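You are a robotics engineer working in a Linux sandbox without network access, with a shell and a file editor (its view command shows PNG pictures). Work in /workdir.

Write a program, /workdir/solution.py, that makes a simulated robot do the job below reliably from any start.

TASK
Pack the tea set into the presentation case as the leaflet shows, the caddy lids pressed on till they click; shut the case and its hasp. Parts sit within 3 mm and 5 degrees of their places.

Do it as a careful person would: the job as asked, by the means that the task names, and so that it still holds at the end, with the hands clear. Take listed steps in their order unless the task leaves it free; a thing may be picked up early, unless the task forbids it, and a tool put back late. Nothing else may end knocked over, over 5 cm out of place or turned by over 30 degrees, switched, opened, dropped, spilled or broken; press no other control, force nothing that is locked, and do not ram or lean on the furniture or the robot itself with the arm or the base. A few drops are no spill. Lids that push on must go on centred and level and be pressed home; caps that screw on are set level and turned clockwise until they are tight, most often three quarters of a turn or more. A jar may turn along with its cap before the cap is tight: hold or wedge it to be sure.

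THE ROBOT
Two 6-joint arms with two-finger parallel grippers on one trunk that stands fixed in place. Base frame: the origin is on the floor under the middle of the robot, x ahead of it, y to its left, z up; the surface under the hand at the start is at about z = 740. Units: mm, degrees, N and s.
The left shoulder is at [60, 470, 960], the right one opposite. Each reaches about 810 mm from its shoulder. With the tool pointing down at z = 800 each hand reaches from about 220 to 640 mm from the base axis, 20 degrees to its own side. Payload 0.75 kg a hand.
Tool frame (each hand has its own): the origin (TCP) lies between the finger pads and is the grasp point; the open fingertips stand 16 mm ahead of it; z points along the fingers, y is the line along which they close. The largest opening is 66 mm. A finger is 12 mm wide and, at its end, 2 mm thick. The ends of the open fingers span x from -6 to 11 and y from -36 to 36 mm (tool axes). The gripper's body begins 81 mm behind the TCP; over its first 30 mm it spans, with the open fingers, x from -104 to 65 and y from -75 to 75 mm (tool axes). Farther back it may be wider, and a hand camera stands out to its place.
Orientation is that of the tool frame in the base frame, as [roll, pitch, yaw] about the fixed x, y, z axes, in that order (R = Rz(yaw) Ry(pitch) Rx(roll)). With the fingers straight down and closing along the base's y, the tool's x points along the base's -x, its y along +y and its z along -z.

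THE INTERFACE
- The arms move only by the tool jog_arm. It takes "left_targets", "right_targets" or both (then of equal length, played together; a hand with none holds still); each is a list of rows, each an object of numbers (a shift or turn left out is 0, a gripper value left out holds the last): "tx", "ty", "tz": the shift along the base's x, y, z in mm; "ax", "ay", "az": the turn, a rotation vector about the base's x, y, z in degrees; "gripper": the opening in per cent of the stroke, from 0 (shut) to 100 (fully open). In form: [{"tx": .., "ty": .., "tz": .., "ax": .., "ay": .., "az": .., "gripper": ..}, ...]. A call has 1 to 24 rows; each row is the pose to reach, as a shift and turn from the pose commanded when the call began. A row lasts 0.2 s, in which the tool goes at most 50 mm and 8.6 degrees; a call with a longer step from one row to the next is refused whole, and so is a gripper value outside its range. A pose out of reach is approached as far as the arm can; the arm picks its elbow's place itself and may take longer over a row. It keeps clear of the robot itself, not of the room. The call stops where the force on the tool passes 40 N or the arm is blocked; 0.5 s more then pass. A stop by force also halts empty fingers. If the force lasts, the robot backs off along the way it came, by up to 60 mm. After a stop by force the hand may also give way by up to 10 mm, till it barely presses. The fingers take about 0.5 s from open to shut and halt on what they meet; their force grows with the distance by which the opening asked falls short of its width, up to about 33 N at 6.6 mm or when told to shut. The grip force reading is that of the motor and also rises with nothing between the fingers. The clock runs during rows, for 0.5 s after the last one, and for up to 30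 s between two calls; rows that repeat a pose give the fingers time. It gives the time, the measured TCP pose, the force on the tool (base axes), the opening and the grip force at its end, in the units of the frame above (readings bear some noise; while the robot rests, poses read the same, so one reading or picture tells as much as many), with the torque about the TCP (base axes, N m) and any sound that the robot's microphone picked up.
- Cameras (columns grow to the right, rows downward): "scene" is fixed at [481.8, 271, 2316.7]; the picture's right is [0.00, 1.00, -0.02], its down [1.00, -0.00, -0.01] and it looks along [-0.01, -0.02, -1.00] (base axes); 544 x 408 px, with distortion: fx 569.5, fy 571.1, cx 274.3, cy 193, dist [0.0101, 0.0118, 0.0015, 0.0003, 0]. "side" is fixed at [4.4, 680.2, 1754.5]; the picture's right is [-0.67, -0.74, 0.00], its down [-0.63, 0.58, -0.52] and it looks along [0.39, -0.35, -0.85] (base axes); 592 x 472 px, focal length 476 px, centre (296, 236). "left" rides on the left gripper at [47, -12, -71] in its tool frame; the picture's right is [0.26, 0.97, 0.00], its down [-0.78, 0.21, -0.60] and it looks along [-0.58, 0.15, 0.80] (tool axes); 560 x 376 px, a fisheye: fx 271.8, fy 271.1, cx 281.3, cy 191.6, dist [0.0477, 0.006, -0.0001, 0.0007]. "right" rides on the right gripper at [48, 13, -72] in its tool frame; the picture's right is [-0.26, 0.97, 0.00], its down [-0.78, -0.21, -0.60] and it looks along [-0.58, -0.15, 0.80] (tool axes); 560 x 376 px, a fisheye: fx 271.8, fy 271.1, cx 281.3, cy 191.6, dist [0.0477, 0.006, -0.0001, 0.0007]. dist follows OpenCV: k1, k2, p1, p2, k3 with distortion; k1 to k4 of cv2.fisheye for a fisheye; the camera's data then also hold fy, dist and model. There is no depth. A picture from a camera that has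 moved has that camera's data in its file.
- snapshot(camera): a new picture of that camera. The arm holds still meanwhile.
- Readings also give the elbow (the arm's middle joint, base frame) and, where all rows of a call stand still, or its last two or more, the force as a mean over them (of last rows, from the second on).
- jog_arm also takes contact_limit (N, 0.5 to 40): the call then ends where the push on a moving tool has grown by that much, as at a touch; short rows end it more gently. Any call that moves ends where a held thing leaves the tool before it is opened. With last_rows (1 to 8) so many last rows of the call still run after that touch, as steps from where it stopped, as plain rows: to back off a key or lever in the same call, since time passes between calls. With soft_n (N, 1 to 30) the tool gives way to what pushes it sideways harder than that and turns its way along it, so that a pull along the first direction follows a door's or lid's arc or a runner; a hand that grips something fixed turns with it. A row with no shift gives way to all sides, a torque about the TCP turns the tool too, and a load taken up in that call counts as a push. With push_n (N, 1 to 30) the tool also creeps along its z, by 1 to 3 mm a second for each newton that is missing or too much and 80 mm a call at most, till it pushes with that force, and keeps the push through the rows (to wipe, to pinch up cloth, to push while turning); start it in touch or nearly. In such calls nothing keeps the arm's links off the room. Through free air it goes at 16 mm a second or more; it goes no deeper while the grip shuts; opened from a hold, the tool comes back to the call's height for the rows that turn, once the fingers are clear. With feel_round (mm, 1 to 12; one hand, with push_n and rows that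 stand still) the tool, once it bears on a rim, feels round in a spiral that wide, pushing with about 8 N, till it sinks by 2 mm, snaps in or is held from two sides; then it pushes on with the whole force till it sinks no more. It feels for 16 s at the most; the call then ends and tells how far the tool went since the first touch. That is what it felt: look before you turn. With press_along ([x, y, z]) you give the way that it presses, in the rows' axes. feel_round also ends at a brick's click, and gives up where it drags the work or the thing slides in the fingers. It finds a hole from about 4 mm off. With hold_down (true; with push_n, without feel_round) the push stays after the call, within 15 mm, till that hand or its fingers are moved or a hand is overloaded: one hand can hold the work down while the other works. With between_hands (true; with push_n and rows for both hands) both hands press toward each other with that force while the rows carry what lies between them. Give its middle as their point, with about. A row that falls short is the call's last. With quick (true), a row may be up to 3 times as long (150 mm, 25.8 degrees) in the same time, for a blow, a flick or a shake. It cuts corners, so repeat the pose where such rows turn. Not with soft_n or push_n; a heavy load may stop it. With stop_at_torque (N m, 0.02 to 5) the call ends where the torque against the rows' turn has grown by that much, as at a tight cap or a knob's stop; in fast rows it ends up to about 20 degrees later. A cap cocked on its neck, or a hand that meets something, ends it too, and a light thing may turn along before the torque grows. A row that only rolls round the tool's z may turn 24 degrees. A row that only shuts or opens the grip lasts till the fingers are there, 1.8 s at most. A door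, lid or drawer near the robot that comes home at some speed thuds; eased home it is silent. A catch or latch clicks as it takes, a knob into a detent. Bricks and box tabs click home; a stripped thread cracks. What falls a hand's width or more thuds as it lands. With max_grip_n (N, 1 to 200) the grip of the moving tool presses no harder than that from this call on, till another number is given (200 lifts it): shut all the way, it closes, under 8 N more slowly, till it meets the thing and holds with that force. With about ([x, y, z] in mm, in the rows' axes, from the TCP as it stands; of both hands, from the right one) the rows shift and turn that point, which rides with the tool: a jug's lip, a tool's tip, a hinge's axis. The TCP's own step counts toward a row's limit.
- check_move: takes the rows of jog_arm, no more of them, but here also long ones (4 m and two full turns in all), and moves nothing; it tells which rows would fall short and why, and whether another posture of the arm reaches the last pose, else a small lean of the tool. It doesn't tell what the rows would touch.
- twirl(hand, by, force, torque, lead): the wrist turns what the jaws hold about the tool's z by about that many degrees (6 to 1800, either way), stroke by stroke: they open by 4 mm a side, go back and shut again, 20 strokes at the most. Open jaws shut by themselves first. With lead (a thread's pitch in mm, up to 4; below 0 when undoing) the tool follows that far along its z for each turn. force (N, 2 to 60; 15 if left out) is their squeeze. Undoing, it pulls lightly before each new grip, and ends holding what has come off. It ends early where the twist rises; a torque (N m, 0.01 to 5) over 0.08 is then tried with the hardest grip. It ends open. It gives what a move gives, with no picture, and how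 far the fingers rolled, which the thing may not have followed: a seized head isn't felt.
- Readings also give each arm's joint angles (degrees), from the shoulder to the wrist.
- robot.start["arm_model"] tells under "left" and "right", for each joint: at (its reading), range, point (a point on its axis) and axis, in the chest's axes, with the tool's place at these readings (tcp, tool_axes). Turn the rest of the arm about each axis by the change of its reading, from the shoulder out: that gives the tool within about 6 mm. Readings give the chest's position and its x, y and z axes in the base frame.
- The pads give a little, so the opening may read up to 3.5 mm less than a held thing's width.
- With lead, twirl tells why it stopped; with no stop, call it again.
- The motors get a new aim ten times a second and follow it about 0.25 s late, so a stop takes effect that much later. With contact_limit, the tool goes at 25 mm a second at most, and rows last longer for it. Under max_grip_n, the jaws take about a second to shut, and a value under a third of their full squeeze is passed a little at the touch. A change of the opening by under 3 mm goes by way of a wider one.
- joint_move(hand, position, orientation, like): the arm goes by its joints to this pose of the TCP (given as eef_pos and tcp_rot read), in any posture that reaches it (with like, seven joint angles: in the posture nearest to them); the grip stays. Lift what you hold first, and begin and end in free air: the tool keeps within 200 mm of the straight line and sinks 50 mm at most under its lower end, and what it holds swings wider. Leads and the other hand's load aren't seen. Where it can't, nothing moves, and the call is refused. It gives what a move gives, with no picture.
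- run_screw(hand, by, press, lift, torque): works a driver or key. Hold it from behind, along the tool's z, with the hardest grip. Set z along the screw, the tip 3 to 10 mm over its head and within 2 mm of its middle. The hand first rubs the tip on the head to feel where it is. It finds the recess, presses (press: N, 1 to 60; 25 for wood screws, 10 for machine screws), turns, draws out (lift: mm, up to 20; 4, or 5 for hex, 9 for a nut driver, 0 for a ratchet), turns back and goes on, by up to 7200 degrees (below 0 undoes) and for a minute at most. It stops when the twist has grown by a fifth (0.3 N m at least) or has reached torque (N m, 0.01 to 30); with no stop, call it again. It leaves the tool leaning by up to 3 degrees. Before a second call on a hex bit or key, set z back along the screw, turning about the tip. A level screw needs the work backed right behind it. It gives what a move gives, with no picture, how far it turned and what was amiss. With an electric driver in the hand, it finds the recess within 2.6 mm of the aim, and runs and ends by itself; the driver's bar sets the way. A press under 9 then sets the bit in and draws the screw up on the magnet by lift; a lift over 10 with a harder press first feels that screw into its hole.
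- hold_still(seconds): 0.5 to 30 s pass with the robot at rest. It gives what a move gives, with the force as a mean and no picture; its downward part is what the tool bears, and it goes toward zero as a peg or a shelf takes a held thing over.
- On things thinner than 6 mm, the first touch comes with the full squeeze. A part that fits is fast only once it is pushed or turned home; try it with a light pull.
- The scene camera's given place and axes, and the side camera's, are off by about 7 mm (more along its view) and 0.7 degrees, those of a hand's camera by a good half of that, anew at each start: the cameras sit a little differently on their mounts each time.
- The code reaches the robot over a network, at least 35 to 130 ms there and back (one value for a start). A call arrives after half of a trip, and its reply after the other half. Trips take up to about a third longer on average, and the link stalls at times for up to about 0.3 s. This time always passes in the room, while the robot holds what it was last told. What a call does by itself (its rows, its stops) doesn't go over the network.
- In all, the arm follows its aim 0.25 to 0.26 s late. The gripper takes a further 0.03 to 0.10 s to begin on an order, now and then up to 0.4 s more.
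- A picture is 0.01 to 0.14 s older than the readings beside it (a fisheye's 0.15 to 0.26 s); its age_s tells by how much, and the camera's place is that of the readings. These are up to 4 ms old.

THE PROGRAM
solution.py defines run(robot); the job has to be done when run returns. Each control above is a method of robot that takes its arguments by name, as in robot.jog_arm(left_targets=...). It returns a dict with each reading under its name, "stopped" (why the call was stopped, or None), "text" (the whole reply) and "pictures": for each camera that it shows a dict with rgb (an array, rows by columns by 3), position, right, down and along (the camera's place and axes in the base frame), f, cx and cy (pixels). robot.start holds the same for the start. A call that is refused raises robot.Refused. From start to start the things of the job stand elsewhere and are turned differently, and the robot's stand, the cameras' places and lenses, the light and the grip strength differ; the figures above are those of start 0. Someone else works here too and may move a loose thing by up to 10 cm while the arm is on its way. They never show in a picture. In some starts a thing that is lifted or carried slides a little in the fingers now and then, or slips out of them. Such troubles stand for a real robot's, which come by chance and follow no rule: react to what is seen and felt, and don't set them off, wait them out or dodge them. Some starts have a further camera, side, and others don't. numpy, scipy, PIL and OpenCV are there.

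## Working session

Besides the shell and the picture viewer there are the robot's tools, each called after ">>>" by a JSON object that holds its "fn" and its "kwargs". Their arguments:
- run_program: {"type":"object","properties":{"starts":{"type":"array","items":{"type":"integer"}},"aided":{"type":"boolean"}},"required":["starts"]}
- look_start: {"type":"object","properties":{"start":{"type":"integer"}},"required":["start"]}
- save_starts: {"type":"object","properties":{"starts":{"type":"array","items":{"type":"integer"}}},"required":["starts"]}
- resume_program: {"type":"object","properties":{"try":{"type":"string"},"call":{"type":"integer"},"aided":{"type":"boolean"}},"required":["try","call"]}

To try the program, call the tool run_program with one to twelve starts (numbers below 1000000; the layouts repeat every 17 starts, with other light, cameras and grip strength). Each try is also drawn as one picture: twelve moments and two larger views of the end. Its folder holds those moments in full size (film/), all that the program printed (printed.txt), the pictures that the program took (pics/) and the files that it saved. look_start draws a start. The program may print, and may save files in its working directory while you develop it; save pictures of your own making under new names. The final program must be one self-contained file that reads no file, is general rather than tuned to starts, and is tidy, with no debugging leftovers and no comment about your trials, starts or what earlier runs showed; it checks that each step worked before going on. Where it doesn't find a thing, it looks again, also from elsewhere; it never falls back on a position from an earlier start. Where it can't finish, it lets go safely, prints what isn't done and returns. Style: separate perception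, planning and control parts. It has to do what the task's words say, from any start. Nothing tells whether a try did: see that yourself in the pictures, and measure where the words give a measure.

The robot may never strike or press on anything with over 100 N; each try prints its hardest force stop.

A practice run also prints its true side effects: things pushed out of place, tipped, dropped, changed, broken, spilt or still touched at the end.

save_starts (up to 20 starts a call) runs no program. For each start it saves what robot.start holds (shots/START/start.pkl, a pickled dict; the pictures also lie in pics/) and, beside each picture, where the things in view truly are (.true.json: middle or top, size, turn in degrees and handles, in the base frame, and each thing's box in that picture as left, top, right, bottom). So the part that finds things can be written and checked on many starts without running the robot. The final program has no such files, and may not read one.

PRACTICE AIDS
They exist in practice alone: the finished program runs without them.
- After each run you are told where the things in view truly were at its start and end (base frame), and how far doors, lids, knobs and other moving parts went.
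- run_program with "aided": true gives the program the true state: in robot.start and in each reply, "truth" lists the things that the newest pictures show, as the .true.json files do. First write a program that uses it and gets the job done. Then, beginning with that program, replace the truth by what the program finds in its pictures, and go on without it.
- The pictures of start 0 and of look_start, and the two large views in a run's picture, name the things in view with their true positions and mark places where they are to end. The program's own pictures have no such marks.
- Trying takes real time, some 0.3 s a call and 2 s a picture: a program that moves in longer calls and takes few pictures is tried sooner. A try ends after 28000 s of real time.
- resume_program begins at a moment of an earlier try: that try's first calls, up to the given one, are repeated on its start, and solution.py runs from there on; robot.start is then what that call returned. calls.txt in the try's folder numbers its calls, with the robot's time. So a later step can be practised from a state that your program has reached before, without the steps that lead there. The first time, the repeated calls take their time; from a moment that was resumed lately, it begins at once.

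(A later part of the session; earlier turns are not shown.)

```bash
cd /workdir && cat src/e_turned.py src/f_layout.py src/l_places.py
```

```text
# ======================================================================
# Shapes: the parts of the tea set. A part's frame lies in the middle of its foot, z along its axis.
# ======================================================================

CHINA, STEEL, WOOD, KNOB = bits(GREY), bits(GREY, DARK) | MIRROR, bits(BROWN), bits(NAVY, CLOTH)
RED_PAINT, GREEN_PAINT = bits(RED, RUST, BROWN), bits(GREEN, OLIVE)


class Turned:
    """A round part.

    profile: (radius, height, materials from there up) of its outside; rings: (radius, height, change of colour, kind)
    of further edges; tilts: how it can come to rest; grip: (height, depth in the fingers) at which it is held;
    holds: (shift along x, azimuth) of the ways to hold it.
    """
    round, holds = True, [(0.0, azimuth) for azimuth in range(0, 360, 15)]

    def __init__(self, name, profile, rings, tilts, grip):
        self.name, self.rings, self.tilts, self.grip = name, rings, tilts, grip
        self.profile = np.array([row[:2] for row in profile], float)
        self.skins = np.array([row[2] for row in profile])
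        self.radius, self.height = self.profile.max(0)
        self.span = self.radius
        self.width = 2 * float(self.radius_at(grip[0]))
        self.middle = vec(0, 0, self.height / 2)
        a = (np.arange(36) + 0.5) * 2 * np.pi / 36
        self.radial = np.c_[np.cos(a), np.sin(a), 0 * a]
        self.body = (self.profile[:, None, :1] * self.radial[::2] + self.profile[:, None, 1:] * UP).reshape(-1, 3)
        self.hulls, self.core = [self.body], self

    def radius_at(self, heights):
        return np.interp(heights, self.profile[:, 1], self.profile[:, 0], left=0.0, right=0.0)

    def distance(self, points):
        h = points[..., 2]
        side = np.hypot(points[..., 0], points[..., 1]) - np.interp(h, self.profile[:, 1], self.profile[:, 0])
        end = np.maximum(-h, h - self.height)
        return np.hypot(np.maximum(side, 0), np.maximum(end, 0)) + np.minimum(np.maximum(side, end), 0)

    def pierced(self, eye, points, front_only):
        """Whether the lines of sight to the points run through the part."""
        d = unit(points - eye)
        level = (self.profile[:, 1] - points[:, 2:]) / np.where(np.abs(d[:, 2:]) < 1e-3, 1e-3, d[:, 2:])
        nearest = -np.sum(points[:, :2] * d[:, :2], 1) / (np.sum(d[:, :2] ** 2, 1) + 1e-9)
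        t = np.c_[level, nearest[:, None] * vec(0.15, 0.5, 1.0)]
        q = points[:, None] + t[..., None] * d[:, None]
        limit = np.c_[np.broadcast_to(self.profile[:, 0], level.shape), self.radius_at(q[:, -3:, 2])]
        inside = np.hypot(q[..., 0], q[..., 1]) < limit - 0.06
        return np.any(inside & (t < -0.3) if front_only else inside, 1)

    def silhouette(self, eye):
        r, h = self.profile.T
        count = len(self.radial)
        radial = np.tile(self.radial, (len(r), 1))
        points = np.repeat(r, count)[:, None] * radial + np.repeat(h, count)[:, None] * UP
        pieces = [Edges(points, np.c_[-radial[:, 1], radial[:, 0], radial[:, 2]], radial, ANY_CHANGE,
                        np.repeat(self.skins | np.roll(self.skins, 1) * (h > 0), count))
                  [(np.repeat(r, count) > 16.8) | (np.arange(len(points)) % 2 == 0)]]
        away, toward = math.hypot(eye[0], eye[1]) + 1e-6, math.atan2(eye[1], eye[0])
        for k in np.flatnonzero(np.diff(h) > 2.5):
            cosine = (r[k] + (eye[2] - h[k]) * (r[k + 1] - r[k]) / (h[k + 1] - h[k])) / away
            for sign in (1, -1) if abs(cosine) < 1 else ():
                out = bearing(math.degrees(toward + sign * math.acos(cosine)))
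                a, b = r[k] * out + h[k] * UP, r[k + 1] * out + h[k + 1] * UP
                seen = math.sqrt(max(norm(b - a) ** 2 - float((b - a) @ unit(a - eye)) ** 2, 0.0))
                if seen > 2.1:
                    pieces.append(Edges.line(a, b, out, ANY_CHANGE, round(seen / 4), self.skins[k]))
        edges = Edges.join(pieces)
        edges = edges[~self.pierced(eye, edges.point, False)]
        outward = unit(np.cross(edges.tangent, edges.point - eye))
        from_axis = edges.point - UP * np.clip(edges.point[:, 2:], 1.0, self.height - 1.0)
        sign = np.sign(np.sum(outward * from_axis, 1))
        return Edges(edges.point, edges.tangent, outward * sign[:, None], ANY_CHANGE, edges.inside)

    def outline(self, eye):
        pieces = [self.silhouette(eye)]
        for radius, height, change, kind in self.rings:
            ring = Edges.circle(height * UP, radius, change, 28)
            if kind == 'mouth':
                opening = ring.point + (eye - ring.point) * (self.height - height) / max(eye[2] - height, 1e-3)
                clear = np.hypot(opening[:, 0], opening[:, 1]) < self.profile[-1, 0] - 1.5
                pieces.append(ring[clear & (eye[2] > height + 15)])
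            elif kind == 'knob':
                pieces.append(ball_edges(eye, height * UP, radius, change))
            else:
                facing = np.sum(ring.outward * unit(eye - ring.point), 1) > 0.25
                keep = facing & ~self.pierced(eye, ring.point, True) & ((eye[2] > height + 2) | (kind == 'band'))
                pieces.append(Edges(ring.point, ring.tangent, -UP, change)[keep])
        return Edges.join(pieces)


def ball_edges(eye, centre, radius, change):
    """The outline of a ball on a lid, as far as the lid does not hide it."""
    edges = Edges.circle(np.zeros(3), radius, change, 12).placed(pose(centre, turn_onto(UP, unit(eye - centre))))
    return edges[(edges.point[:, 2] > centre[2] - 0.6 * radius) & (eye[2] > centre[2])]


class Teapot(Turned):
    """A round body with a spout toward -x and a handle toward +x; these are (x, height, radius) along their middles."""
    round, holds = False, [(0.0, end + azimuth) for end in (0, 180) for azimuth in range(-30, 31, 15)]
    TUBES = (np.array([(-32, 19.5, 5.4), (-41, 23, 5.0), (-46, 33, 4.3), (-49, 41, 3.9), (-55, 46.5, 3.6)]),
             np.array([(29, 38.5, 3.2), (38, 40, 3.2), (46, 35, 3.2), (48.6, 27, 3.2), (46, 19, 3.2), (39, 15, 3.2),
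                       (32, 14, 3.2)]))
    TUBE_BOX = (vec(-58.0, -5.5, 11.0), vec(52.0, 5.5, 49.0))

    def __init__(self, *args):
        super().__init__(*args)
        self.hulls, self.span, self.core = [self.body, box_points(*self.TUBE_BOX)], 58.0, Turned(*args)

    def distance(self, points):
        return np.minimum(super().distance(points), box_distance(points, *self.TUBE_BOX))

    def tubes(self, eye):
        pieces = []
        for tube in self.TUBES:
            knots = np.insert(tube, 1, 0.0, 1)
            samples = np.concatenate([knots[:-1] + t * np.diff(knots, axis=0) for t in (0.25, 0.75)])
            along = np.tile(unit(np.diff(knots[:, :3], axis=0)), (2, 1))
            across = unit(np.cross(along, samples[:, :3] - eye))
            pieces += [Edges(samples[:, :3] + side * samples[:, 3:], along, side, ANY_CHANGE, CHINA)
                       for side in (across, -across)]
        tubes = Edges.join(pieces)
        return tubes[~self.pierced(eye, tubes.point, False)]

    def outline(self, eye):
        return Edges.join([super().outline(eye), self.tubes(eye)])


class Scoop:
    """A trough along x, open at both ends."""
    name, round, tilts, grip = 'scoop', False, (0,), (10.0, 12.0)
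    holds = [(x, azimuth) for x in (0.0, -8.0, 8.0, -16.0, 16.0) for azimuth in (0, 180)]
    half_length, radius, inner, height, foot = 55.0, 12.8, 10.3, 10.0, 6.0
    width, span, middle = 2 * radius, 56.0, vec(0, 0, height / 2)

    def __init__(self):
        self.box = vec(-self.half_length, -self.radius, 0.0), vec(self.half_length, self.radius, self.height)
        self.body = np.array([(x, sign * y, z) for x in np.linspace(-1, 1, 23) * self.half_length for sign in (1, -1)
                              for y, z in ((self.foot, 0.0), (11.0, 3.5), (self.radius, self.height))])
        self.hulls, self.core = [self.body], self

    def distance(self, points):
        return box_distance(points, *self.box)

    def outline(self, eye):
        pieces = []
        for sign in (1, -1):
            for y, change in ((self.radius, -BRIGHTER), (self.inner, BRIGHTER)):
                end = vec(self.half_length - 3, sign * y, self.height)
                pieces.append(Edges.line(end * vec(-1, 1, 1), end, vec(0, sign, 0), change, 16))
            end = vec(sign * self.half_length, self.foot, 2.0)
            pieces.append(Edges.line(end * vec(1, -1, 1), end, vec(sign, 0, 0), ANY_CHANGE, 6))
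        return Edges.join(pieces)


def caddy(name, paint, change):
    return Turned(name, [(20.8, 0, paint | MIRROR), (21.0, 44, paint | MIRROR), (19.5, 44.1, STEEL), (19.3, 56.5, STEEL), (18.2, 58, STEEL)],
                  [(18.4, 58, ANY_CHANGE, 'rim'), (21.0, 43.4, change, 'band')], (0, 90), (37.0, 8.0))


def caddy_lid(name, paint):
    return Turned(name, [(21.2, 0, paint), (21.4, 13.1, paint), (20.7, 14, paint)],
                  [(21.0, 13.6, ANY_CHANGE, 'rim')], (0,), (7.5, 11.0))


TEAPOT = Teapot('teapot', [(r, h, CHINA) for r, h in ((20, 0), (26.7, 7), (29.8, 14), (30, 22), (30, 30), (28.9, 38),
                                                       (23, 44), (23, 50))],
                [(19.5, 50, BRIGHTER, 'mouth'), (23, 50, ANY_CHANGE, 'rim')], (0,), (32.0, 12.0))
PITCHER = Turned('pitcher', [(r, h, CHINA) for r, h in ((17.7, 0), (17.7, 3), (25.6, 10.9), (25.8, 49), (25.8, 50))],
                 [(22.8, 50, BRIGHTER, 'mouth'), (25.9, 49.6, ANY_CHANGE, 'rim')], (0, 90, 180), (38.0, 8.0))
INFUSER = Turned('infuser', [(r, h, STEEL) for r, h in ((14, 0), (16.9, 3), (17.1, 30.6), (22.8, 30.7), (23, 33))],
                 [(15.7, 33, BRIGHTER, 'mouth'), (23, 33, ANY_CHANGE, 'rim')], (0, 80, 90, 180), (32.0, 11.0))
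SIEVE = Turned('sieve', [(r, h, CHINA) for r, h in ((18, 0), (21.5, 7), (27.2, 12), (28.1, 18), (28, 19))],
               [(25.4, 19, BRIGHTER, 'mouth'), (28, 18.6, ANY_CHANGE, 'rim')], (0, 180), (16.0, 9.0))
POT_LID = Turned('teapot lid', [(14, 0, CHINA), (14, 7, CHINA), (22.7, 7.1, CHINA), (23.1, 8.9, CHINA),
                                (5, 14, KNOB), (6.5, 19.5, KNOB), (4.5, 23.5, KNOB)],
                 [(6.0, 19.0, -BLUER, 'knob')], (0, 38), (19.5, 12.0))
RED_CADDY, GREEN_CADDY = caddy('red caddy', RED_PAINT, REDDER), caddy('green caddy', GREEN_PAINT, vec(-0.6, 1, -0.4))
CADDY_LIDS = RED_LID, GREEN_LID = caddy_lid('red lid', RED_PAINT), caddy_lid('green lid', GREEN_PAINT)
SAUCER = Turned('saucer', [(27.6, 0, WOOD), (28.1, 13.2, WOOD), (27.9, 13.8, WOOD)],
                [(14.9, 4.8, ANY_CHANGE, 'mouth'), (28, 13.5, ANY_CHANGE, 'rim')], (0,), (11.5, 12.0))
CUP = Turned('cup', [(r, h, CHINA) for r, h in ((12.3, 0), (12.3, 3), (16.5, 7.1), (20.8, 14), (22.9, 23), (25, 33.5),
                                                (24.9, 34))],
             [(23.1, 34, BRIGHTER, 'mouth'), (25, 33.6, ANY_CHANGE, 'rim')], (0, 63, 180), (32.5, 7.0))
SCOOP = Scoop()

TEA_SET = {TEAPOT: 1, PITCHER: 1, INFUSER: 1, SIEVE: 1, POT_LID: 1, RED_CADDY: 1, GREEN_CADDY: 1, RED_LID: 1,
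           GREEN_LID: 1, SAUCER: 4, CUP: 4, SCOOP: 1}


class Part:
    """One thing of the set, at a pose; merit tells how well the pictures bore that out; place is where it is packed."""

    def __init__(self, shape, T, merit=0.0):
        self.shape, self.T, self.merit, self.place = shape, T, merit, None

    @property
    def middle(self):
        return apply(self.T, self.shape.middle)

    @property
    def tilt(self):
        return angle_between(self.T[:3, 2], UP)

    def hulls(self):
        return [apply(self.T, hull) for hull in self.shape.hulls]

# ======================================================================
# Perception: the table, the boards and the case in the overhead picture
# ======================================================================

class Chart:
    """A grid on a level plane over the table."""
    low, cell, shape = vec(120.0, -1000.0), 4.0, (230, 500)

    def __init__(self, view, height):
        self.view, self.height = view, height
        self.points = self.point(np.moveaxis(np.indices(self.shape), 0, -1))
        self.labels = sample(view.labels, view.project(self.points), GREY, cv2.INTER_NEAREST)

    def point(self, index):
        xy = self.low + self.cell * np.asarray(index)
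        return np.concatenate([xy, np.full(xy.shape[:-1] + (1,), self.height)], -1)

    def stencil(self, centre, size, shapes):
        """Paints convex shapes, given as (points, label), as they would show in a square of the chart."""
        canvas = np.full((2 * size + 1,) * 2, TABLE, np.uint8)
        eye = self.view.eye
        for points, label in shapes:
            flat = eye + (points - eye) * ((self.height - eye[2]) / (points[:, 2] - eye[2]))[:, None]
            cells = np.round((flat - centre)[:, 1::-1] / self.cell + size).astype(np.int32)
            cv2.fillConvexPoly(canvas, cv2.convexHull(cells), int(label))
        return canvas

    def search(self, near, reach, yaws, size, shapes, worth):
        """The pose near a point at which the shapes agree best; worth[painted label] scores each seen label."""
        reach = int(reach / self.cell)
        index = np.round((near[:2] - self.low) / self.cell).astype(int)
        centre = self.point(index)
        margin = size + reach
        seen = np.pad(self.labels, margin, constant_values=GREY)[
            index[0]:index[0] + 2 * margin + 1, index[1]:index[1] + 2 * margin + 1]
        gain = {label: np.float32([scores.get(k, 0.0) for k in range(CLOTH + 1)])[seen]
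                for label, scores in worth.items()}
        best = (-np.inf, None)
        for yaw in yaws:
            T = pose([centre[0], centre[1], TABLE_Z], turn_z(yaw))
            painted = self.stencil(centre, size, shapes(T))
            total = sum(cv2.matchTemplate(gain[label], np.float32(painted == label), cv2.TM_CCORR) for label in gain)
            shift = np.array(np.unravel_index(total.argmax(), total.shape)) - reach
            if total.max() > best[0]:
                best = (total.max(), shifted(T, np.r_[shift * self.cell, 0.0]))
        return best[1], best[0] * self.cell ** 2

    def densest(self, mask, width):
        density = cv2.GaussianBlur(np.float32(mask), (0, 0), width / self.cell)
        return self.point(np.unravel_index(density.argmax(), self.shape))


def spot_case(view, yaws, lid_angles):
    """The case's rough pose and the angle of its lid, from among those given, in an overhead view; or None."""
    chart = Chart(view, TABLE_Z + INSERT_TOP)

    def shapes(T, lid_angle):
        lid = T @ lid_pose(lid_angle)
        painted = [(apply(T, box_points(*CASE_BOX)), NAVY),
                   (apply(T, box_points(vec(*-CASE_INNER, INSERT_TOP), vec(*CASE_INNER, INSERT_TOP))), LINING),
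                   (apply(lid, box_points(*LID_BOX)), NAVY)]
        if apply(inverse(lid), view.eye)[2] < CASE_TOP:
            painted.append((apply(lid, box_points(vec(*-CASE_INNER, CASE_TOP), vec(*CASE_INNER, CASE_TOP))), BAMBOO))
        return painted

    outside = {TABLE: -1.0, BOARD: -0.5}
    worth = {NAVY: {NAVY: 1.0, LINING: -1.0, **outside}, LINING: {LINING: 1.0, NAVY: -1.0, **outside},
             BAMBOO: {LINING: 0.5, NAVY: 0.5, **outside}}
    near = chart.densest(cv2.erode(np.uint8(among(chart.labels, (LINING, NAVY))), np.ones((5, 5))), 90.0)
    fits = []
    for angle in lid_angles:
        T, score = chart.search(near, 160.0, yaws, 85, lambda T: shapes(T, angle), worth)
        T, score = chart.search(T[:3, 3], 24.0, heading(T[:3, 0]) + np.arange(-7, 8), 85, lambda T: shapes(T, angle), worth)
        fits.append((score, T, angle))
    say('   case seen', [(round(f[0]), f[2]) for f in fits])  #DEV
    score, T, angle = max(fits, key=lambda fit: fit[0])
    return (T, angle) if score > 15000 else None


def spot_boards(view):
    """Rough poses of the wooden boards in an overhead view, the left one first."""
    chart = Chart(view, TABLE_Z + BOARD_THICK)
    corners = box_points(vec(*-BOARD_HALF, BOARD_THICK), vec(*BOARD_HALF, BOARD_THICK))
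    wood = cv2.erode(np.uint8(chart.labels == BOARD), np.ones((5, 5)))
    boards = []
    for _ in range(2):
        near, yaws = chart.densest(wood, 80.0), np.arange(-40, 41, 4)
        for reach in (100.0, 16.0):
            T, score = chart.search(near, reach, yaws, 60, lambda T: [(apply(T, corners), BOARD)],
                                    {BOARD: {BOARD: 1.0, TABLE: -2.0}})
            near, yaws = T[:3, 3], heading(T[:3, 0]) + np.arange(-3, 3.1, 0.5)
        wood[np.all(np.abs(apply(inverse(T), chart.points)[..., :2]) < BOARD_HALF + 60, -1)] = 0
        if score > 15000:
            boards.append(T)
    return sorted(boards, key=lambda T: -T[1, 3])


def spot_leaflet(view):
    """The corners of the largest bright, grey patch on the table in an overhead view, or None."""
    chart = Chart(view, TABLE_Z)
    brightness = sample(view.image @ np.float32(BRIGHTER), view.project(chart.points))
    table = np.median(brightness[chart.labels == TABLE])
    paper = np.uint8((chart.labels == GREY) & (brightness > 1.35 * table) & (chart.points[..., 0] > 550))
    paper = cv2.morphologyEx(cv2.morphologyEx(paper, cv2.MORPH_CLOSE, np.ones((3, 3))), cv2.MORPH_OPEN, np.ones((3, 3)))
    contours = cv2.findContours(paper, cv2.RETR_EXTERNAL, cv2.CHAIN_APPROX_SIMPLE)[0]
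    hulls = [cv2.convexHull(contour) for contour in contours]
    hulls = [hull for hull in hulls if cv2.contourArea(hull) * chart.cell ** 2 > 25000]
    if not hulls:
        return None
    return chart.point(cv2.approxPolyDP(max(hulls, key=cv2.contourArea), 2.0, True)[:, 0, ::-1])

# ======================================================================
# Planning: the places of the parts, in the leaflet's order
# ======================================================================

class Place:
    """Where a part belongs: over a well, its foot at a height, having passed a rim at another (case's frame).

    It is sunk so deep into what bears it, unless it goes over that, as a caddy's lid does.
    """

    def __init__(self, name, shape, well, foot, rim, base=None):
        self.name, self.shape, self.base = name, shape, base
        self.T = pose([*WELLS[well][:2], foot] if well else [0.0, np.mean(SCOOP_SLOT), foot])
        self.entry = rim - foot
        self.sunk = 0.0 if shape in CADDY_LIDS else self.entry


def in_well(name, shape):
    return Place(name, shape, name, INSERT_TOP - WELLS[name][3], INSERT_TOP)


def on_top(name, shape, base, entry):
    rim = base.T[2, 3] + base.shape.height
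    return Place(name, shape, base.name, rim - entry, rim, base)


def leaflet_places():
    teapot, pitcher = in_well('teapot', TEAPOT), in_well('pitcher', PITCHER)
    infuser = on_top('infuser', INFUSER, teapot, 31.0)
    pot_lid = Place('teapot lid', POT_LID, 'teapot', infuser.T[2, 3] + INFUSER.height - 7.0,
                    infuser.T[2, 3] + INFUSER.height, infuser)
    caddies = [in_well('red caddy', RED_CADDY), in_well('green caddy', GREEN_CADDY)]
    saucers = [in_well('saucer %d' % number, SAUCER) for number in (1, 2, 3, 4)]
    return ([teapot, pitcher, infuser, on_top('sieve', SIEVE, pitcher, 8.0), pot_lid] + caddies
            + [on_top(shape.name, shape, caddy, 12.5) for shape, caddy in zip(CADDY_LIDS, caddies)] + saucers
            + [on_top('cup' + saucer.name[-2:], CUP, saucer, 9.0) for saucer in saucers]
            + [Place('scoop', SCOOP, None, INSERT_TOP - SCOOP_SLOT_DEPTH, INSERT_TOP)])


PLACES = leaflet_places()
```

```bash
cd /workdir && cat src/l_grasp.py src/n_rig.py
```

```text
# ======================================================================
# Planning: grasps, and the legs by which a part gets to its place
# ======================================================================

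HOVER, OPEN_PLAY, RELEASE_PLAY = 62.0, 14.0, 7.0
RISKY = 4.0
SHARP_FEET = {RED_CADDY: 8.0, GREEN_CADDY: 8.0, RED_LID: 8.0, GREEN_LID: 8.0, POT_LID: 8.0, SAUCER: 6.0, SCOOP: 3.0}


def opening(shape, play):
    return min(shape.width + play, FULL_GAP)


def ring_grasps(shape, leans):
    """The tool's poses in the part's frame, by lean and by azimuth; the fingers close across the part's axis."""
    height, depth = shape.grip
    pad = pose(-vec(PAD_X, 0.0, depth))
    return np.array([[pose([x, 0.0, height], tool_axes(azimuth, lean)) @ pad for x, azimuth in shape.holds] for lean in leans])


def lean_of(poses):
    return np.degrees(np.arccos(np.clip(-poses[..., 2, 2], -1, 1)))


def backed_off(poses, distance):
    """The poses drawn back along their axes; those that lean much are righted on the way, to keep the wrist bent."""
    righting = np.maximum(lean_of(poses) - 42.0, 0.0)[..., None] * min(distance / HOVER, 1.0)
    turns = small_poses(np.concatenate([0 * poses[..., :3, 2], unit(np.cross(UP, poses[..., :3, 2])) * righting], -1))
    righted = turns @ poses
    righted[..., :3, 3] = poses[..., :3, 3] - distance * righted[..., :3, 2]
    return righted


def facing(shape, T, linkage):
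    """The same pose, but a round part is turned about its axis to face the way it leans, or away from the shoulder."""
    if not shape.round:
        return T
    way = -UP if 0.98 > abs(T[2, 2]) else bearing(linkage.azimuth(T[:3, 3]))
    return T @ pose(R=turn_z(heading(way @ T[:3, :3])))


def pose_risks(linkage, poses, gap, ground, others, dip):
    """How risky each pose is for taking or leaving a part, coming along the tool's axis; inf where it will not do.

    The fingers may reach so far (dip) into the ground.
    """
    shape, poses = poses.shape[:-2], poses.reshape(-1, 4, 4)
    angles, spare = linkage.solve(poses)
    lean = lean_of(poses)
    keep = np.flatnonzero((spare > 1.0) & (lean < 63.0))
    balls = hand_balls(gap)
    tips = balls[:, 2] > 10.0
    depth, room = np.zeros(len(poses)), np.full(len(poses), FAR)
    depth[keep] = np.minimum(arm_room(linkage, poses[keep], balls[tips], ground), 0.0)
    keep = keep[depth[keep] > -dip]
    for distance, solids, where in ((dip, ground, ~tips), (0.0, others, slice(None)), (18.0, others, slice(None)),
                                    (40.0, others, slice(None)), (HOVER, ground + others, slice(None))):
        if len(keep):
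            clear = arm_room(linkage, backed_off(poses[keep], distance), balls[where], solids)
            room[keep] = np.minimum(room[keep], clear + 8.0 * (solids is ground))
            keep = keep[clear > (0.0 if solids is ground else 1.5)]
    merits = (np.minimum(room, 12.0) + 1.5 * depth - 0.12 * lean - 0.002 * lean ** 2 + 0.25 * np.minimum(spare, 22.0)
              - 0.012 * np.abs(angles[:, 5]))
    risks = np.full(len(poses), np.inf)
    risks[keep] = np.exp(-merits[keep] / 6.0)
    return risks.reshape(shape)


class Target:
    """Where a part is to be set down: on the ground, or at its place in the case."""

    def __init__(self, T, place=None):
        self.T, self.place = T, place
        self.entry, self.sunk = (place.entry, place.sunk) if place else (0.0, 0.0)

    def poses(self, shape, linkage):
        """The target's pose, in each of the turns about the upright that will do."""
        turns = [0.0, 180.0] if shape is SCOOP else [0.0]
        if shape.round and self.T[2, 2] > 0.5:
            turns = np.arange(0, 360, 15.0) + linkage.azimuth(self.T[:3, 3]) - heading(self.T[:3, 0])
        return np.array([turned_about(self.T, self.T[:3, 3], turn_z(angle)) for angle in turns])


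class Leg:
    """One carry: the arm, its grasp, and where the part is set down."""

    def __init__(self, risk, arm, grasp, target):
        self.risk, self.arm, self.grasp, self.target = risk, arm, grasp, target


def safest(legs):
    return min((leg for leg in legs if leg), key=lambda leg: leg.risk, default=None)


class LegPlanner:
    """Finds carries for one part among the others."""

    def __init__(self, rig, part, but=(), case=None):
        """The parts in but are left out, and the case may be taken to stand at another pose."""
        world = rig.world
        self.rig, self.world, self.part, self.shape = rig, world, part, part.shape
        self.ground = world.grounds(case)
        self.obstacles = world.furniture() + world.case_solids(case)[1:] + world.part_solids([part, *but])
        self.others = {arm: self.obstacles + [rig.parked_hand(rig.other(arm))] for arm in rig.arms}
        self.leans = np.arange(-100, 101, 10) if part.tilt > 35 else np.r_[-55:-44:5, -40:41:10, 45:56:5]
        self.grasps = ring_grasps(self.shape, self.leans)
        self.known = {}

    def can_take(self):
        return any(self.pick_risks(arm, self.part.T).min() < RISKY for arm in self.rig.arms)

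    def pick_risks(self, arm, T):
        key = arm, T.tobytes()
            poses = facing(self.shape, T, arm.linkage) @ self.grasps
            self.known[key] = pose_risks(arm.linkage, poses, opening(self.shape, OPEN_PLAY), self.ground, self.others[arm], 1.0)

    def place_risks(self, arm, target, grasps):
        """Risks and poses of the tool, for each of the target's turns and each grasp."""
        poses = target.poses(self.shape, arm.linkage)[:, None] @ grasps
        others = [solid for solid in self.others[arm] if solid.distance(apply(solid.to_own, target.T[:3, 3])) > 1.0]
        return pose_risks(arm.linkage, poses, opening(self.shape, RELEASE_PLAY), self.ground, others, 5.0), poses

    def arrival_risks(self, arm, target):
        """For each grasp, the risk of the best way to set the part down."""
        key = arm, target
            alike = self.shape.round and target.T[2, 2] > 0.999
            grasps = self.grasps[:, :1] if alike else self.grasps
            risks = self.place_risks(arm, target, grasps.reshape(-1, 4, 4))[0].min(0).reshape(grasps.shape[:2])
            self.known[key] = risks * (2.0 if target.place else 1.0)

    def leg(self, T, target):
        """The best single carry from the pose T to the target, or None."""
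        legs = []
        for arm in self.rig.arms:
            if max(arm.linkage.distance(T[:3, 3]), arm.linkage.distance(target.T[:3, 3])) < 775.0:
                risks = self.pick_risks(arm, T)
                if np.isfinite(risks).any():
                    risks = risks + self.arrival_risks(arm, target) + 0.002 * np.abs(self.leans)[:, None] * (T[2, 2] > 0.8)
                if np.isfinite(risks).any():
                    grasp = facing(self.shape, T, arm.linkage) @ self.grasps[np.unravel_index(risks.argmin(), risks.shape)]
                    legs.append(Leg(risks.min() + 0.04 * self.rig.is_parked(arm), arm, inverse(T) @ grasp, target))
        return safest(legs)

    def free_spots(self, cost, count, keep_out=None):
        """Level spots with room around them, the cheapest first and some way apart."""
        world, radius = self.world, min(self.shape.span, 28.0)
        points = world.middle + np.stack(np.meshgrid(np.arange(-176, 260, 8.0), np.arange(-520, 520, 12.0), [0.0]), -1).reshape(-1, 3)
        points[:, 2] = world.ground(points)
        ring = Edges.circle(np.zeros(3), radius + 4.0, ANY_CHANGE, 8).point
        around = points[:, None] + ring
        level = np.all(world.ground(around) == points[:, 2:], 1) & world.in_work_area(around).all(1)
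        points = points[level & ~world.over_case(points)]
        column = points[:, None] + UP * vec(6, 20, 40, 70)[:, None]
        room = room_of(column, radius, self.obstacles + world.case_solids())
        costs = cost(points) - 2.0 * np.minimum(room, 30.0)
        costs[room < 8.0] = np.inf
        if keep_out is not None:
            costs[keep_out(points, self.shape.span)] = np.inf
        spots = []
        while len(spots) < count and np.isfinite(costs.min()):
            spots.append(points[costs.argmin()])
            costs[np.linalg.norm(points - spots[-1], axis=1) < 55.0] = np.inf
        return spots

    def rests(self, spot, tilt, azimuth):
        """Targets on the ground at the spot, with the part tilted by so much, in the turns that differ."""
        turns = [0.0] if self.shape.round and tilt < 45 else np.arange(0, 180 if self.shape is SCOOP else 360, 45.0)
        for yaw in turns:
            T = pose(spot, turn_z(azimuth + yaw) @ turn([0.0, tilt, 0.0]))
            if tilt > 45:
                T = shifted(T, (spot - apply(T, self.shape.middle)) * vec(1, 1, 0))
            T = self.world.dropped(self.shape, T)
            points = apply(T, np.vstack(self.shape.hulls))
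            low = points[points[:, 2] < spot[2] + 12.0]
            if (np.all(self.world.ground(low) == spot[2]) and self.world.in_work_area(low - vec(8, 0, 0)).all()
                    and room_of(points[None], 0.0, self.obstacles + self.world.case_solids())[0] > 5.0):
                yield Target(T)

    def by_way_of(self, relay, target):
        """The first of two legs, with the risk of both."""
        second = self.leg(relay.T, target)
        first = second and self.leg(self.part.T, relay)
        return first and Leg(first.risk + second.risk + 0.25, first.arm, first.grasp, relay)

    def nearest_linkage(self, T):
        return min((arm.linkage for arm in self.rig.arms), key=lambda linkage: linkage.distance(T[:3, 3]))

    def plan(self, target):
        """The first leg of the best way to the target, straight there or by way of a free spot; or None."""
        best = self.leg(self.part.T, target)
        ends = [self.nearest_linkage(T).shoulder for T in (self.part.T, target.T)]

        def stretch(points):
            return np.max([np.abs(np.linalg.norm((points - end)[:, :2], axis=1) - 400.0) for end in ends], 0)

        if not best or best.risk > 0.9:
            for number, spot in enumerate(self.free_spots(stretch, 6)):
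                best = safest([best] + [self.by_way_of(relay, target) for relay in self.rests(spot, 0.0, 0.0)])
                if best and best.risk < 1.0 + number:
                    break
        return best or self.fetch()

    def way_down(self, arm):
        """A free spot on which the arm can set down the part as it holds it."""
        here, grasp = self.part.T[:3, 3], inverse(arm.hold)[None]
        spots = self.free_spots(lambda points: np.linalg.norm(points - here, axis=1), 8)
        for tilt in (0.0, 18.0, 63.0, 90.0):
            for spot in spots:
                for rest in self.rests(spot, tilt, arm.linkage.azimuth(spot)):
                    if self.place_risks(arm, rest, grasp)[0].min() < 3.0:
                        return rest
        raise Trouble('no spot is found to set down the %s' % self.shape.name)

    def fetch(self, keep_out=None):
        """A leg that takes the part to where its arm works best, upright if that can be, else lying handily; or None."""
        T, linkage = self.part.T, self.nearest_linkage(self.part.T)
        spots = self.free_spots(lambda points: np.abs(np.linalg.norm((points - linkage.shoulder)[:, :2], axis=1) - 420.0)
                                + 0.2 * np.linalg.norm(points - T[:3, 3], axis=1), 5, keep_out)
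        tipped = [18.0] + [tilt for tilt in self.shape.tilts if tilt % 180] if self.part.tilt > 35 else []
        for tilt in [0.0] + tipped:
            best = None
            for spot in spots:
                righted = Target(self.world.dropped(self.shape, pose(spot, turn([0.0, 18.0, 0.0]))))
                best = safest([best] + [self.by_way_of(rest, righted) if tilt > 45 else self.leg(T, rest)
                                        for rest in self.rests(spot, tilt, linkage.azimuth(spot))])
                if best and best.risk < 0.5:
                    break
            if best:
                return best
        return None


def plan_leg(rig, parts, target):
    """One of the parts with its next leg toward the target; or a neighbour that hinders it, with a leg out of the way."""
    plans = []
    for part in sorted(parts, key=lambda part: norm(part.middle - target.T[:3, 3])):
        leg = LegPlanner(rig, part).plan(target)
        if leg and leg.risk < RISKY:
            return part, leg
        plans += [(part, leg)] if leg else []
    for part in parts:
        if not LegPlanner(rig, part).can_take():
            near = [other for other in rig.world.parts if not other.place and 0.0 < norm(other.middle - part.middle) < 160.0]
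            near.sort(key=lambda other: norm(other.middle - part.middle))
            for but in [[other] for other in near] + [near[:count] for count in range(2, len(near) + 1)]:
                leg = LegPlanner(rig, part, but).can_take() and LegPlanner(rig, but[0]).fetch(
                    lambda points, radius: np.linalg.norm(points - part.middle, axis=1) < 150.0)
                if leg:
                    return but[0], leg
    if not plans:
        raise Trouble('no way is found to take the %s' % parts[0].shape.name)
    return min(plans, key=lambda plan: plan[1].risk)


def stop_height(arm, target):
    """How high over its seat the arm's load hangs when it is seated or the fingertips are about to meet the rim."""
    tips = apply(inverse(arm.hold), hand_balls(arm.gap)[:, :3])[:, 2].min()
    return max(target.sunk + 0.4 - tips, 0.0)


def way_in(rig, arm, seat, target, style='tilt'):
    """The tool's poses that take its load from just over the rim to just under it.

    A part with a sharp foot goes in tipped: its low edge dips behind the rim and slides to the wall; then it is righted.
    """
    shape, foot = arm.load.shape, apply(seat, arm.hold[:3, 3])
    lowest = stop_height(arm, target) - target.entry

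    def posed(way, tilt, shift, height):
        tipped = turned_about(seat, foot, turn(np.cross(UP, way) * tilt))
        return shifted(tipped, way * shift + UP * (target.entry + max(height, lowest)))

    way = unit(np.cross(seat[:3, 1], UP))
    if target.place and shape in SHARP_FEET and style == 'tilt':
        tilt, solids = SHARP_FEET[shape], rig.world.furniture() + rig.world.case_solids()[1:] + rig.world.part_solids([arm.load])
        ways = [way, -way]
        rooms = [min(arm_room(arm.linkage, [posed(way, tilt, -2.0, 5.0), posed(way, tilt, 2.5, -1.0)],
                              hand_balls(arm.gap)[hand_balls(arm.gap)[:, 2] < 0.0], solids).min(), 8.0)
                 + way @ bearing(arm.linkage.azimuth(foot)) for way in ways]
        way = ways[np.argmax(rooms)]
        say('   way', way, np.round(rooms, 1))  #DEV
        if max(rooms) > -1.0:
            return [posed(way, *step) for step in ((tilt, -2.0, 5.5), (tilt, -2.0, -2.0), (tilt, 2.8, -4.0),
                                                   (0.0, 1.5, -5.5), (0.0, 0.0, -7.0))]
    return [posed(way, 0.0, 0.0, 3.0), posed(way, 0.0, 0.0, -7.0)]


class Rig:
    """Both arms, with their cameras, in the world."""

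    def __init__(self, robot):
        self.robot = robot
        self.calibration = Calibration(robot.start, {side: Linkage(robot.start, side) for side in SIDES})
        self.world = World(self.calibration)
        self.eyes = Eyes(robot, self.world)
        self.arms = [Arm(robot, side, self.calibration) for side in SIDES]

    def other(self, arm):
        return self.arms[arm is self.arms[0]]

    def parking_pose(self, arm):
        y = self.world.middle[1]
        point = vec(330.0, max(y + 380.0, 430.0) if arm.side == 'left' else max(y - 480.0, -470.0), 960.0)
        return pose(point, tool_axes(arm.linkage.azimuth(point)))

    def parked_hand(self, arm):
        return block(*HAND_BOUNDS, self.parking_pose(arm))

    def solids_for(self, arm, but=()):
        """All that the arm has to keep clear of, the other hand as it is parked included."""
        return self.world.solids(but) + [self.parked_hand(self.other(arm))]

    def is_parked(self, arm):
        return norm(arm.miss(self.parking_pose(arm))) < 30.0

    def park(self, arm):
        if not self.is_parked(arm):
            idle = block(*HAND_BOUNDS, self.other(arm).pose)
            self._go(arm, self.parking_pose(arm), self.world.solids([arm.load]) + [idle], None if arm.load else FULL_GAP)

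    def travel(self, arm, goal, gap=None):
        """Takes the hand and its load to a pose, after the other one has made way."""
        self.park(self.other(arm))
        self._go(arm, goal, self.solids_for(arm, [arm.load]), gap)

    def _go(self, arm, goal, solids, gap):
        for margin in (20.0, 12.0, 5.0):
            route = plan_route(arm.linkage, arm.pose, goal, arm.balls(gap or 0.0), solids, margin)
            if route is not None:
                stopped = arm.follow(route, rest=2, gap=gap)['stopped']
                if stopped or arm.settle(goal, 12.0, tries=1) > 15.0:
                    raise Trouble('the %s arm was held up on its way' % arm.side)
                return
        raise Trouble('the %s arm finds no free way' % arm.side)

    def get_bearings(self):
        """Moves the hands aside and finds the case and the boards; gives the view from above."""
        if not self.world.board_names and not self.world.survey_from_above(self.eyes.overhead(self.robot.start['pictures']['scene'])):
            raise Trouble('the case or a board is not in sight')
        for arm in self.arms:
            self.park(arm)
        return self.eyes.find_landmarks()

    def take_stock(self):
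        """Looks for the parts whose places are not known, and takes closer looks at whatever is in doubt."""
        world = self.world
        world.unknown = []
        views = self.survey(self.busy_points(self.get_bearings()))
        visited = []
        for rounds_left in (3, 2, 1, 0):
            found, doubtful = find_parts(world, views, world.middle[:2] + (-230, -600), world.middle[:2] + (330, 580))
            fresh = [spot for spot in doubtful if all(norm(spot - other) > 25.0 for other in visited)]
            unsure = [part for part in found if rounds_left and any(norm((part.middle - spot)[:2]) < 35.0 for spot in fresh)]
            world.parts += [part for part in found if part not in unsure]
            say('  stock', [(p.shape.name, round(p.merit, 2), p.middle.round(), round(p.tilt)) for p in found if p.merit < 0.7 or len(found) < 4], 'unsure', len(unsure), 'spots', len(fresh), 'missing', [s.name for s in world.missing()])  #DEV
            world.unknown = [spot for spot in doubtful if world.missing()
                             and all(norm((part.middle - spot)[:2]) > 35.0 for part in world.parts)]
            if not world.missing() or not fresh or not rounds_left:
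                return
            for spot in fresh[:len(world.missing()) + 1]:
                visited.append(spot)
                views += self.close_looks(spot)

    def close_looks(self, spot):
        """Up to two close views of a spot, from different sides."""
        options = []
        for arm in self.arms:
            poses = close_viewpoints(arm.linkage, spot + 10.0 * UP)
            eyes = (poses @ self.calibration.mount(arm.side))[:, :3, 3]
            good = arm_room(arm.linkage, poses, hand_balls(FULL_GAP), self.solids_for(arm)) > 14.0
            good &= ~self.world.behind_case(eyes, spot[None], 10.0)[:, 0]
            options += [(arm, T, unit(eye - spot)) for T, eye in zip(poses[good], eyes[good])]
        views = []
        while options and len(views) < 2:
            arm, T, sight = max(options, key=lambda option: option[2][2] - 0.1 * self.is_parked(option[0]))
            options = [option for option in options if angle_between(option[2], sight) > 28.0]
            self.travel(arm, T, FULL_GAP)
            views.append(self.eyes.look(arm))
        return views

    def outlooks(self, arm, points):
        """The poses from which the arm's camera can look down at the table, each with how well it shows each point."""
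        poses = viewpoints(arm.linkage)
        poses = poses[arm_room(arm.linkage, poses, hand_balls(FULL_GAP), self.solids_for(arm)) > 25.0]
        cameras = poses @ self.calibration.mount(arm.side)
        return poses, np.concatenate([sight_quality(self.world, self.eyes.blank[arm.side], cameras[i:i + 100], points)
                                      for i in range(0, len(poses), 100)])

    def acquaint(self, arm):
        """Takes the view that shows most of the landmarks, to learn the arm's errors."""
        world = self.world
        points = np.vstack([apply(T, world.landmark_outline(name, 900.0 * UP).point[::3] + UP)
                            for name, T in world.landmarks().items()])
        poses, qualities = self.outlooks(arm, points)
        self.travel(arm, poses[np.sqrt(qualities).sum(1).argmax()], FULL_GAP)
        return self.eyes.look(arm)

    def survey(self, points, most=16):
        """Takes views till each point has been shown well twice; gives the views."""
        options = [(arm, T, quality) for arm in self.arms for T, quality in zip(*self.outlooks(arm, points))]
        qualities = np.array([option[2] for option in options])
        places = np.array([option[1][:3, 3] for option in options])
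        chosen, need, enough = [], np.full(len(points), 2.0), max(0.03 * len(points), 1.5)
        while len(chosen) < most:
            gains = np.minimum(qualities, need) @ np.minimum(need, 1.5)
            if gains.max() < enough:
                break
            best = gains.argmax()
            chosen.append(options[best][:2])
            need = np.maximum(need - qualities[best], 0.0)
            nearby = np.linalg.norm(places - places[best], axis=1) < 90.0
            qualities[nearby] *= np.where(qualities[best] > 0.2, 0.2, 1.0)
        views = []
        for arm in sorted(self.arms, key=self.is_parked):
            poses = [T for owner, T in chosen if owner is arm]
            if not self.world.parts:
                views.append(self.acquaint(arm))
            while poses:
                nearest = np.argmin([norm((arm.linkage.solve(T)[0] - arm.angles) * vec(2, 2, 2, 1, 1, 0.5)) for T in poses])
                self.travel(arm, poses.pop(nearest), FULL_GAP)
                views.append(self.eyes.look(arm))
        for view in views:
            self.eyes.relocate(view)
        return views

    def busy_points(self, view):
        """Points of the work area in which an overhead view shows neither bare ground nor a known part."""
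        chart, world = Chart(view, TABLE_Z + 15.0), self.world
        known = np.zeros_like(view.hidden)
        for hull in world.covers():
            paint_hull(known, view, hull)
        busy = ~among(chart.labels, (TABLE, BOARD)) & (sample(grown(known, 2), view.project(chart.points)) == 0)
        busy = cv2.dilate(cv2.morphologyEx(np.uint8(busy), cv2.MORPH_OPEN, np.ones((3, 3))), np.ones((5, 5)))
        points = chart.points[::5, ::5][busy[::5, ::5] > 0]
        points = points[world.in_work_area(points) & ~world.over_case(points, 15.0)]
        in_case = apply(world.case, [(x, y, INSERT_TOP) for x in range(-140, 141, 35) for y in range(-80, 81, 40)])
        return np.vstack([points, in_case]) if world.parts else points
```

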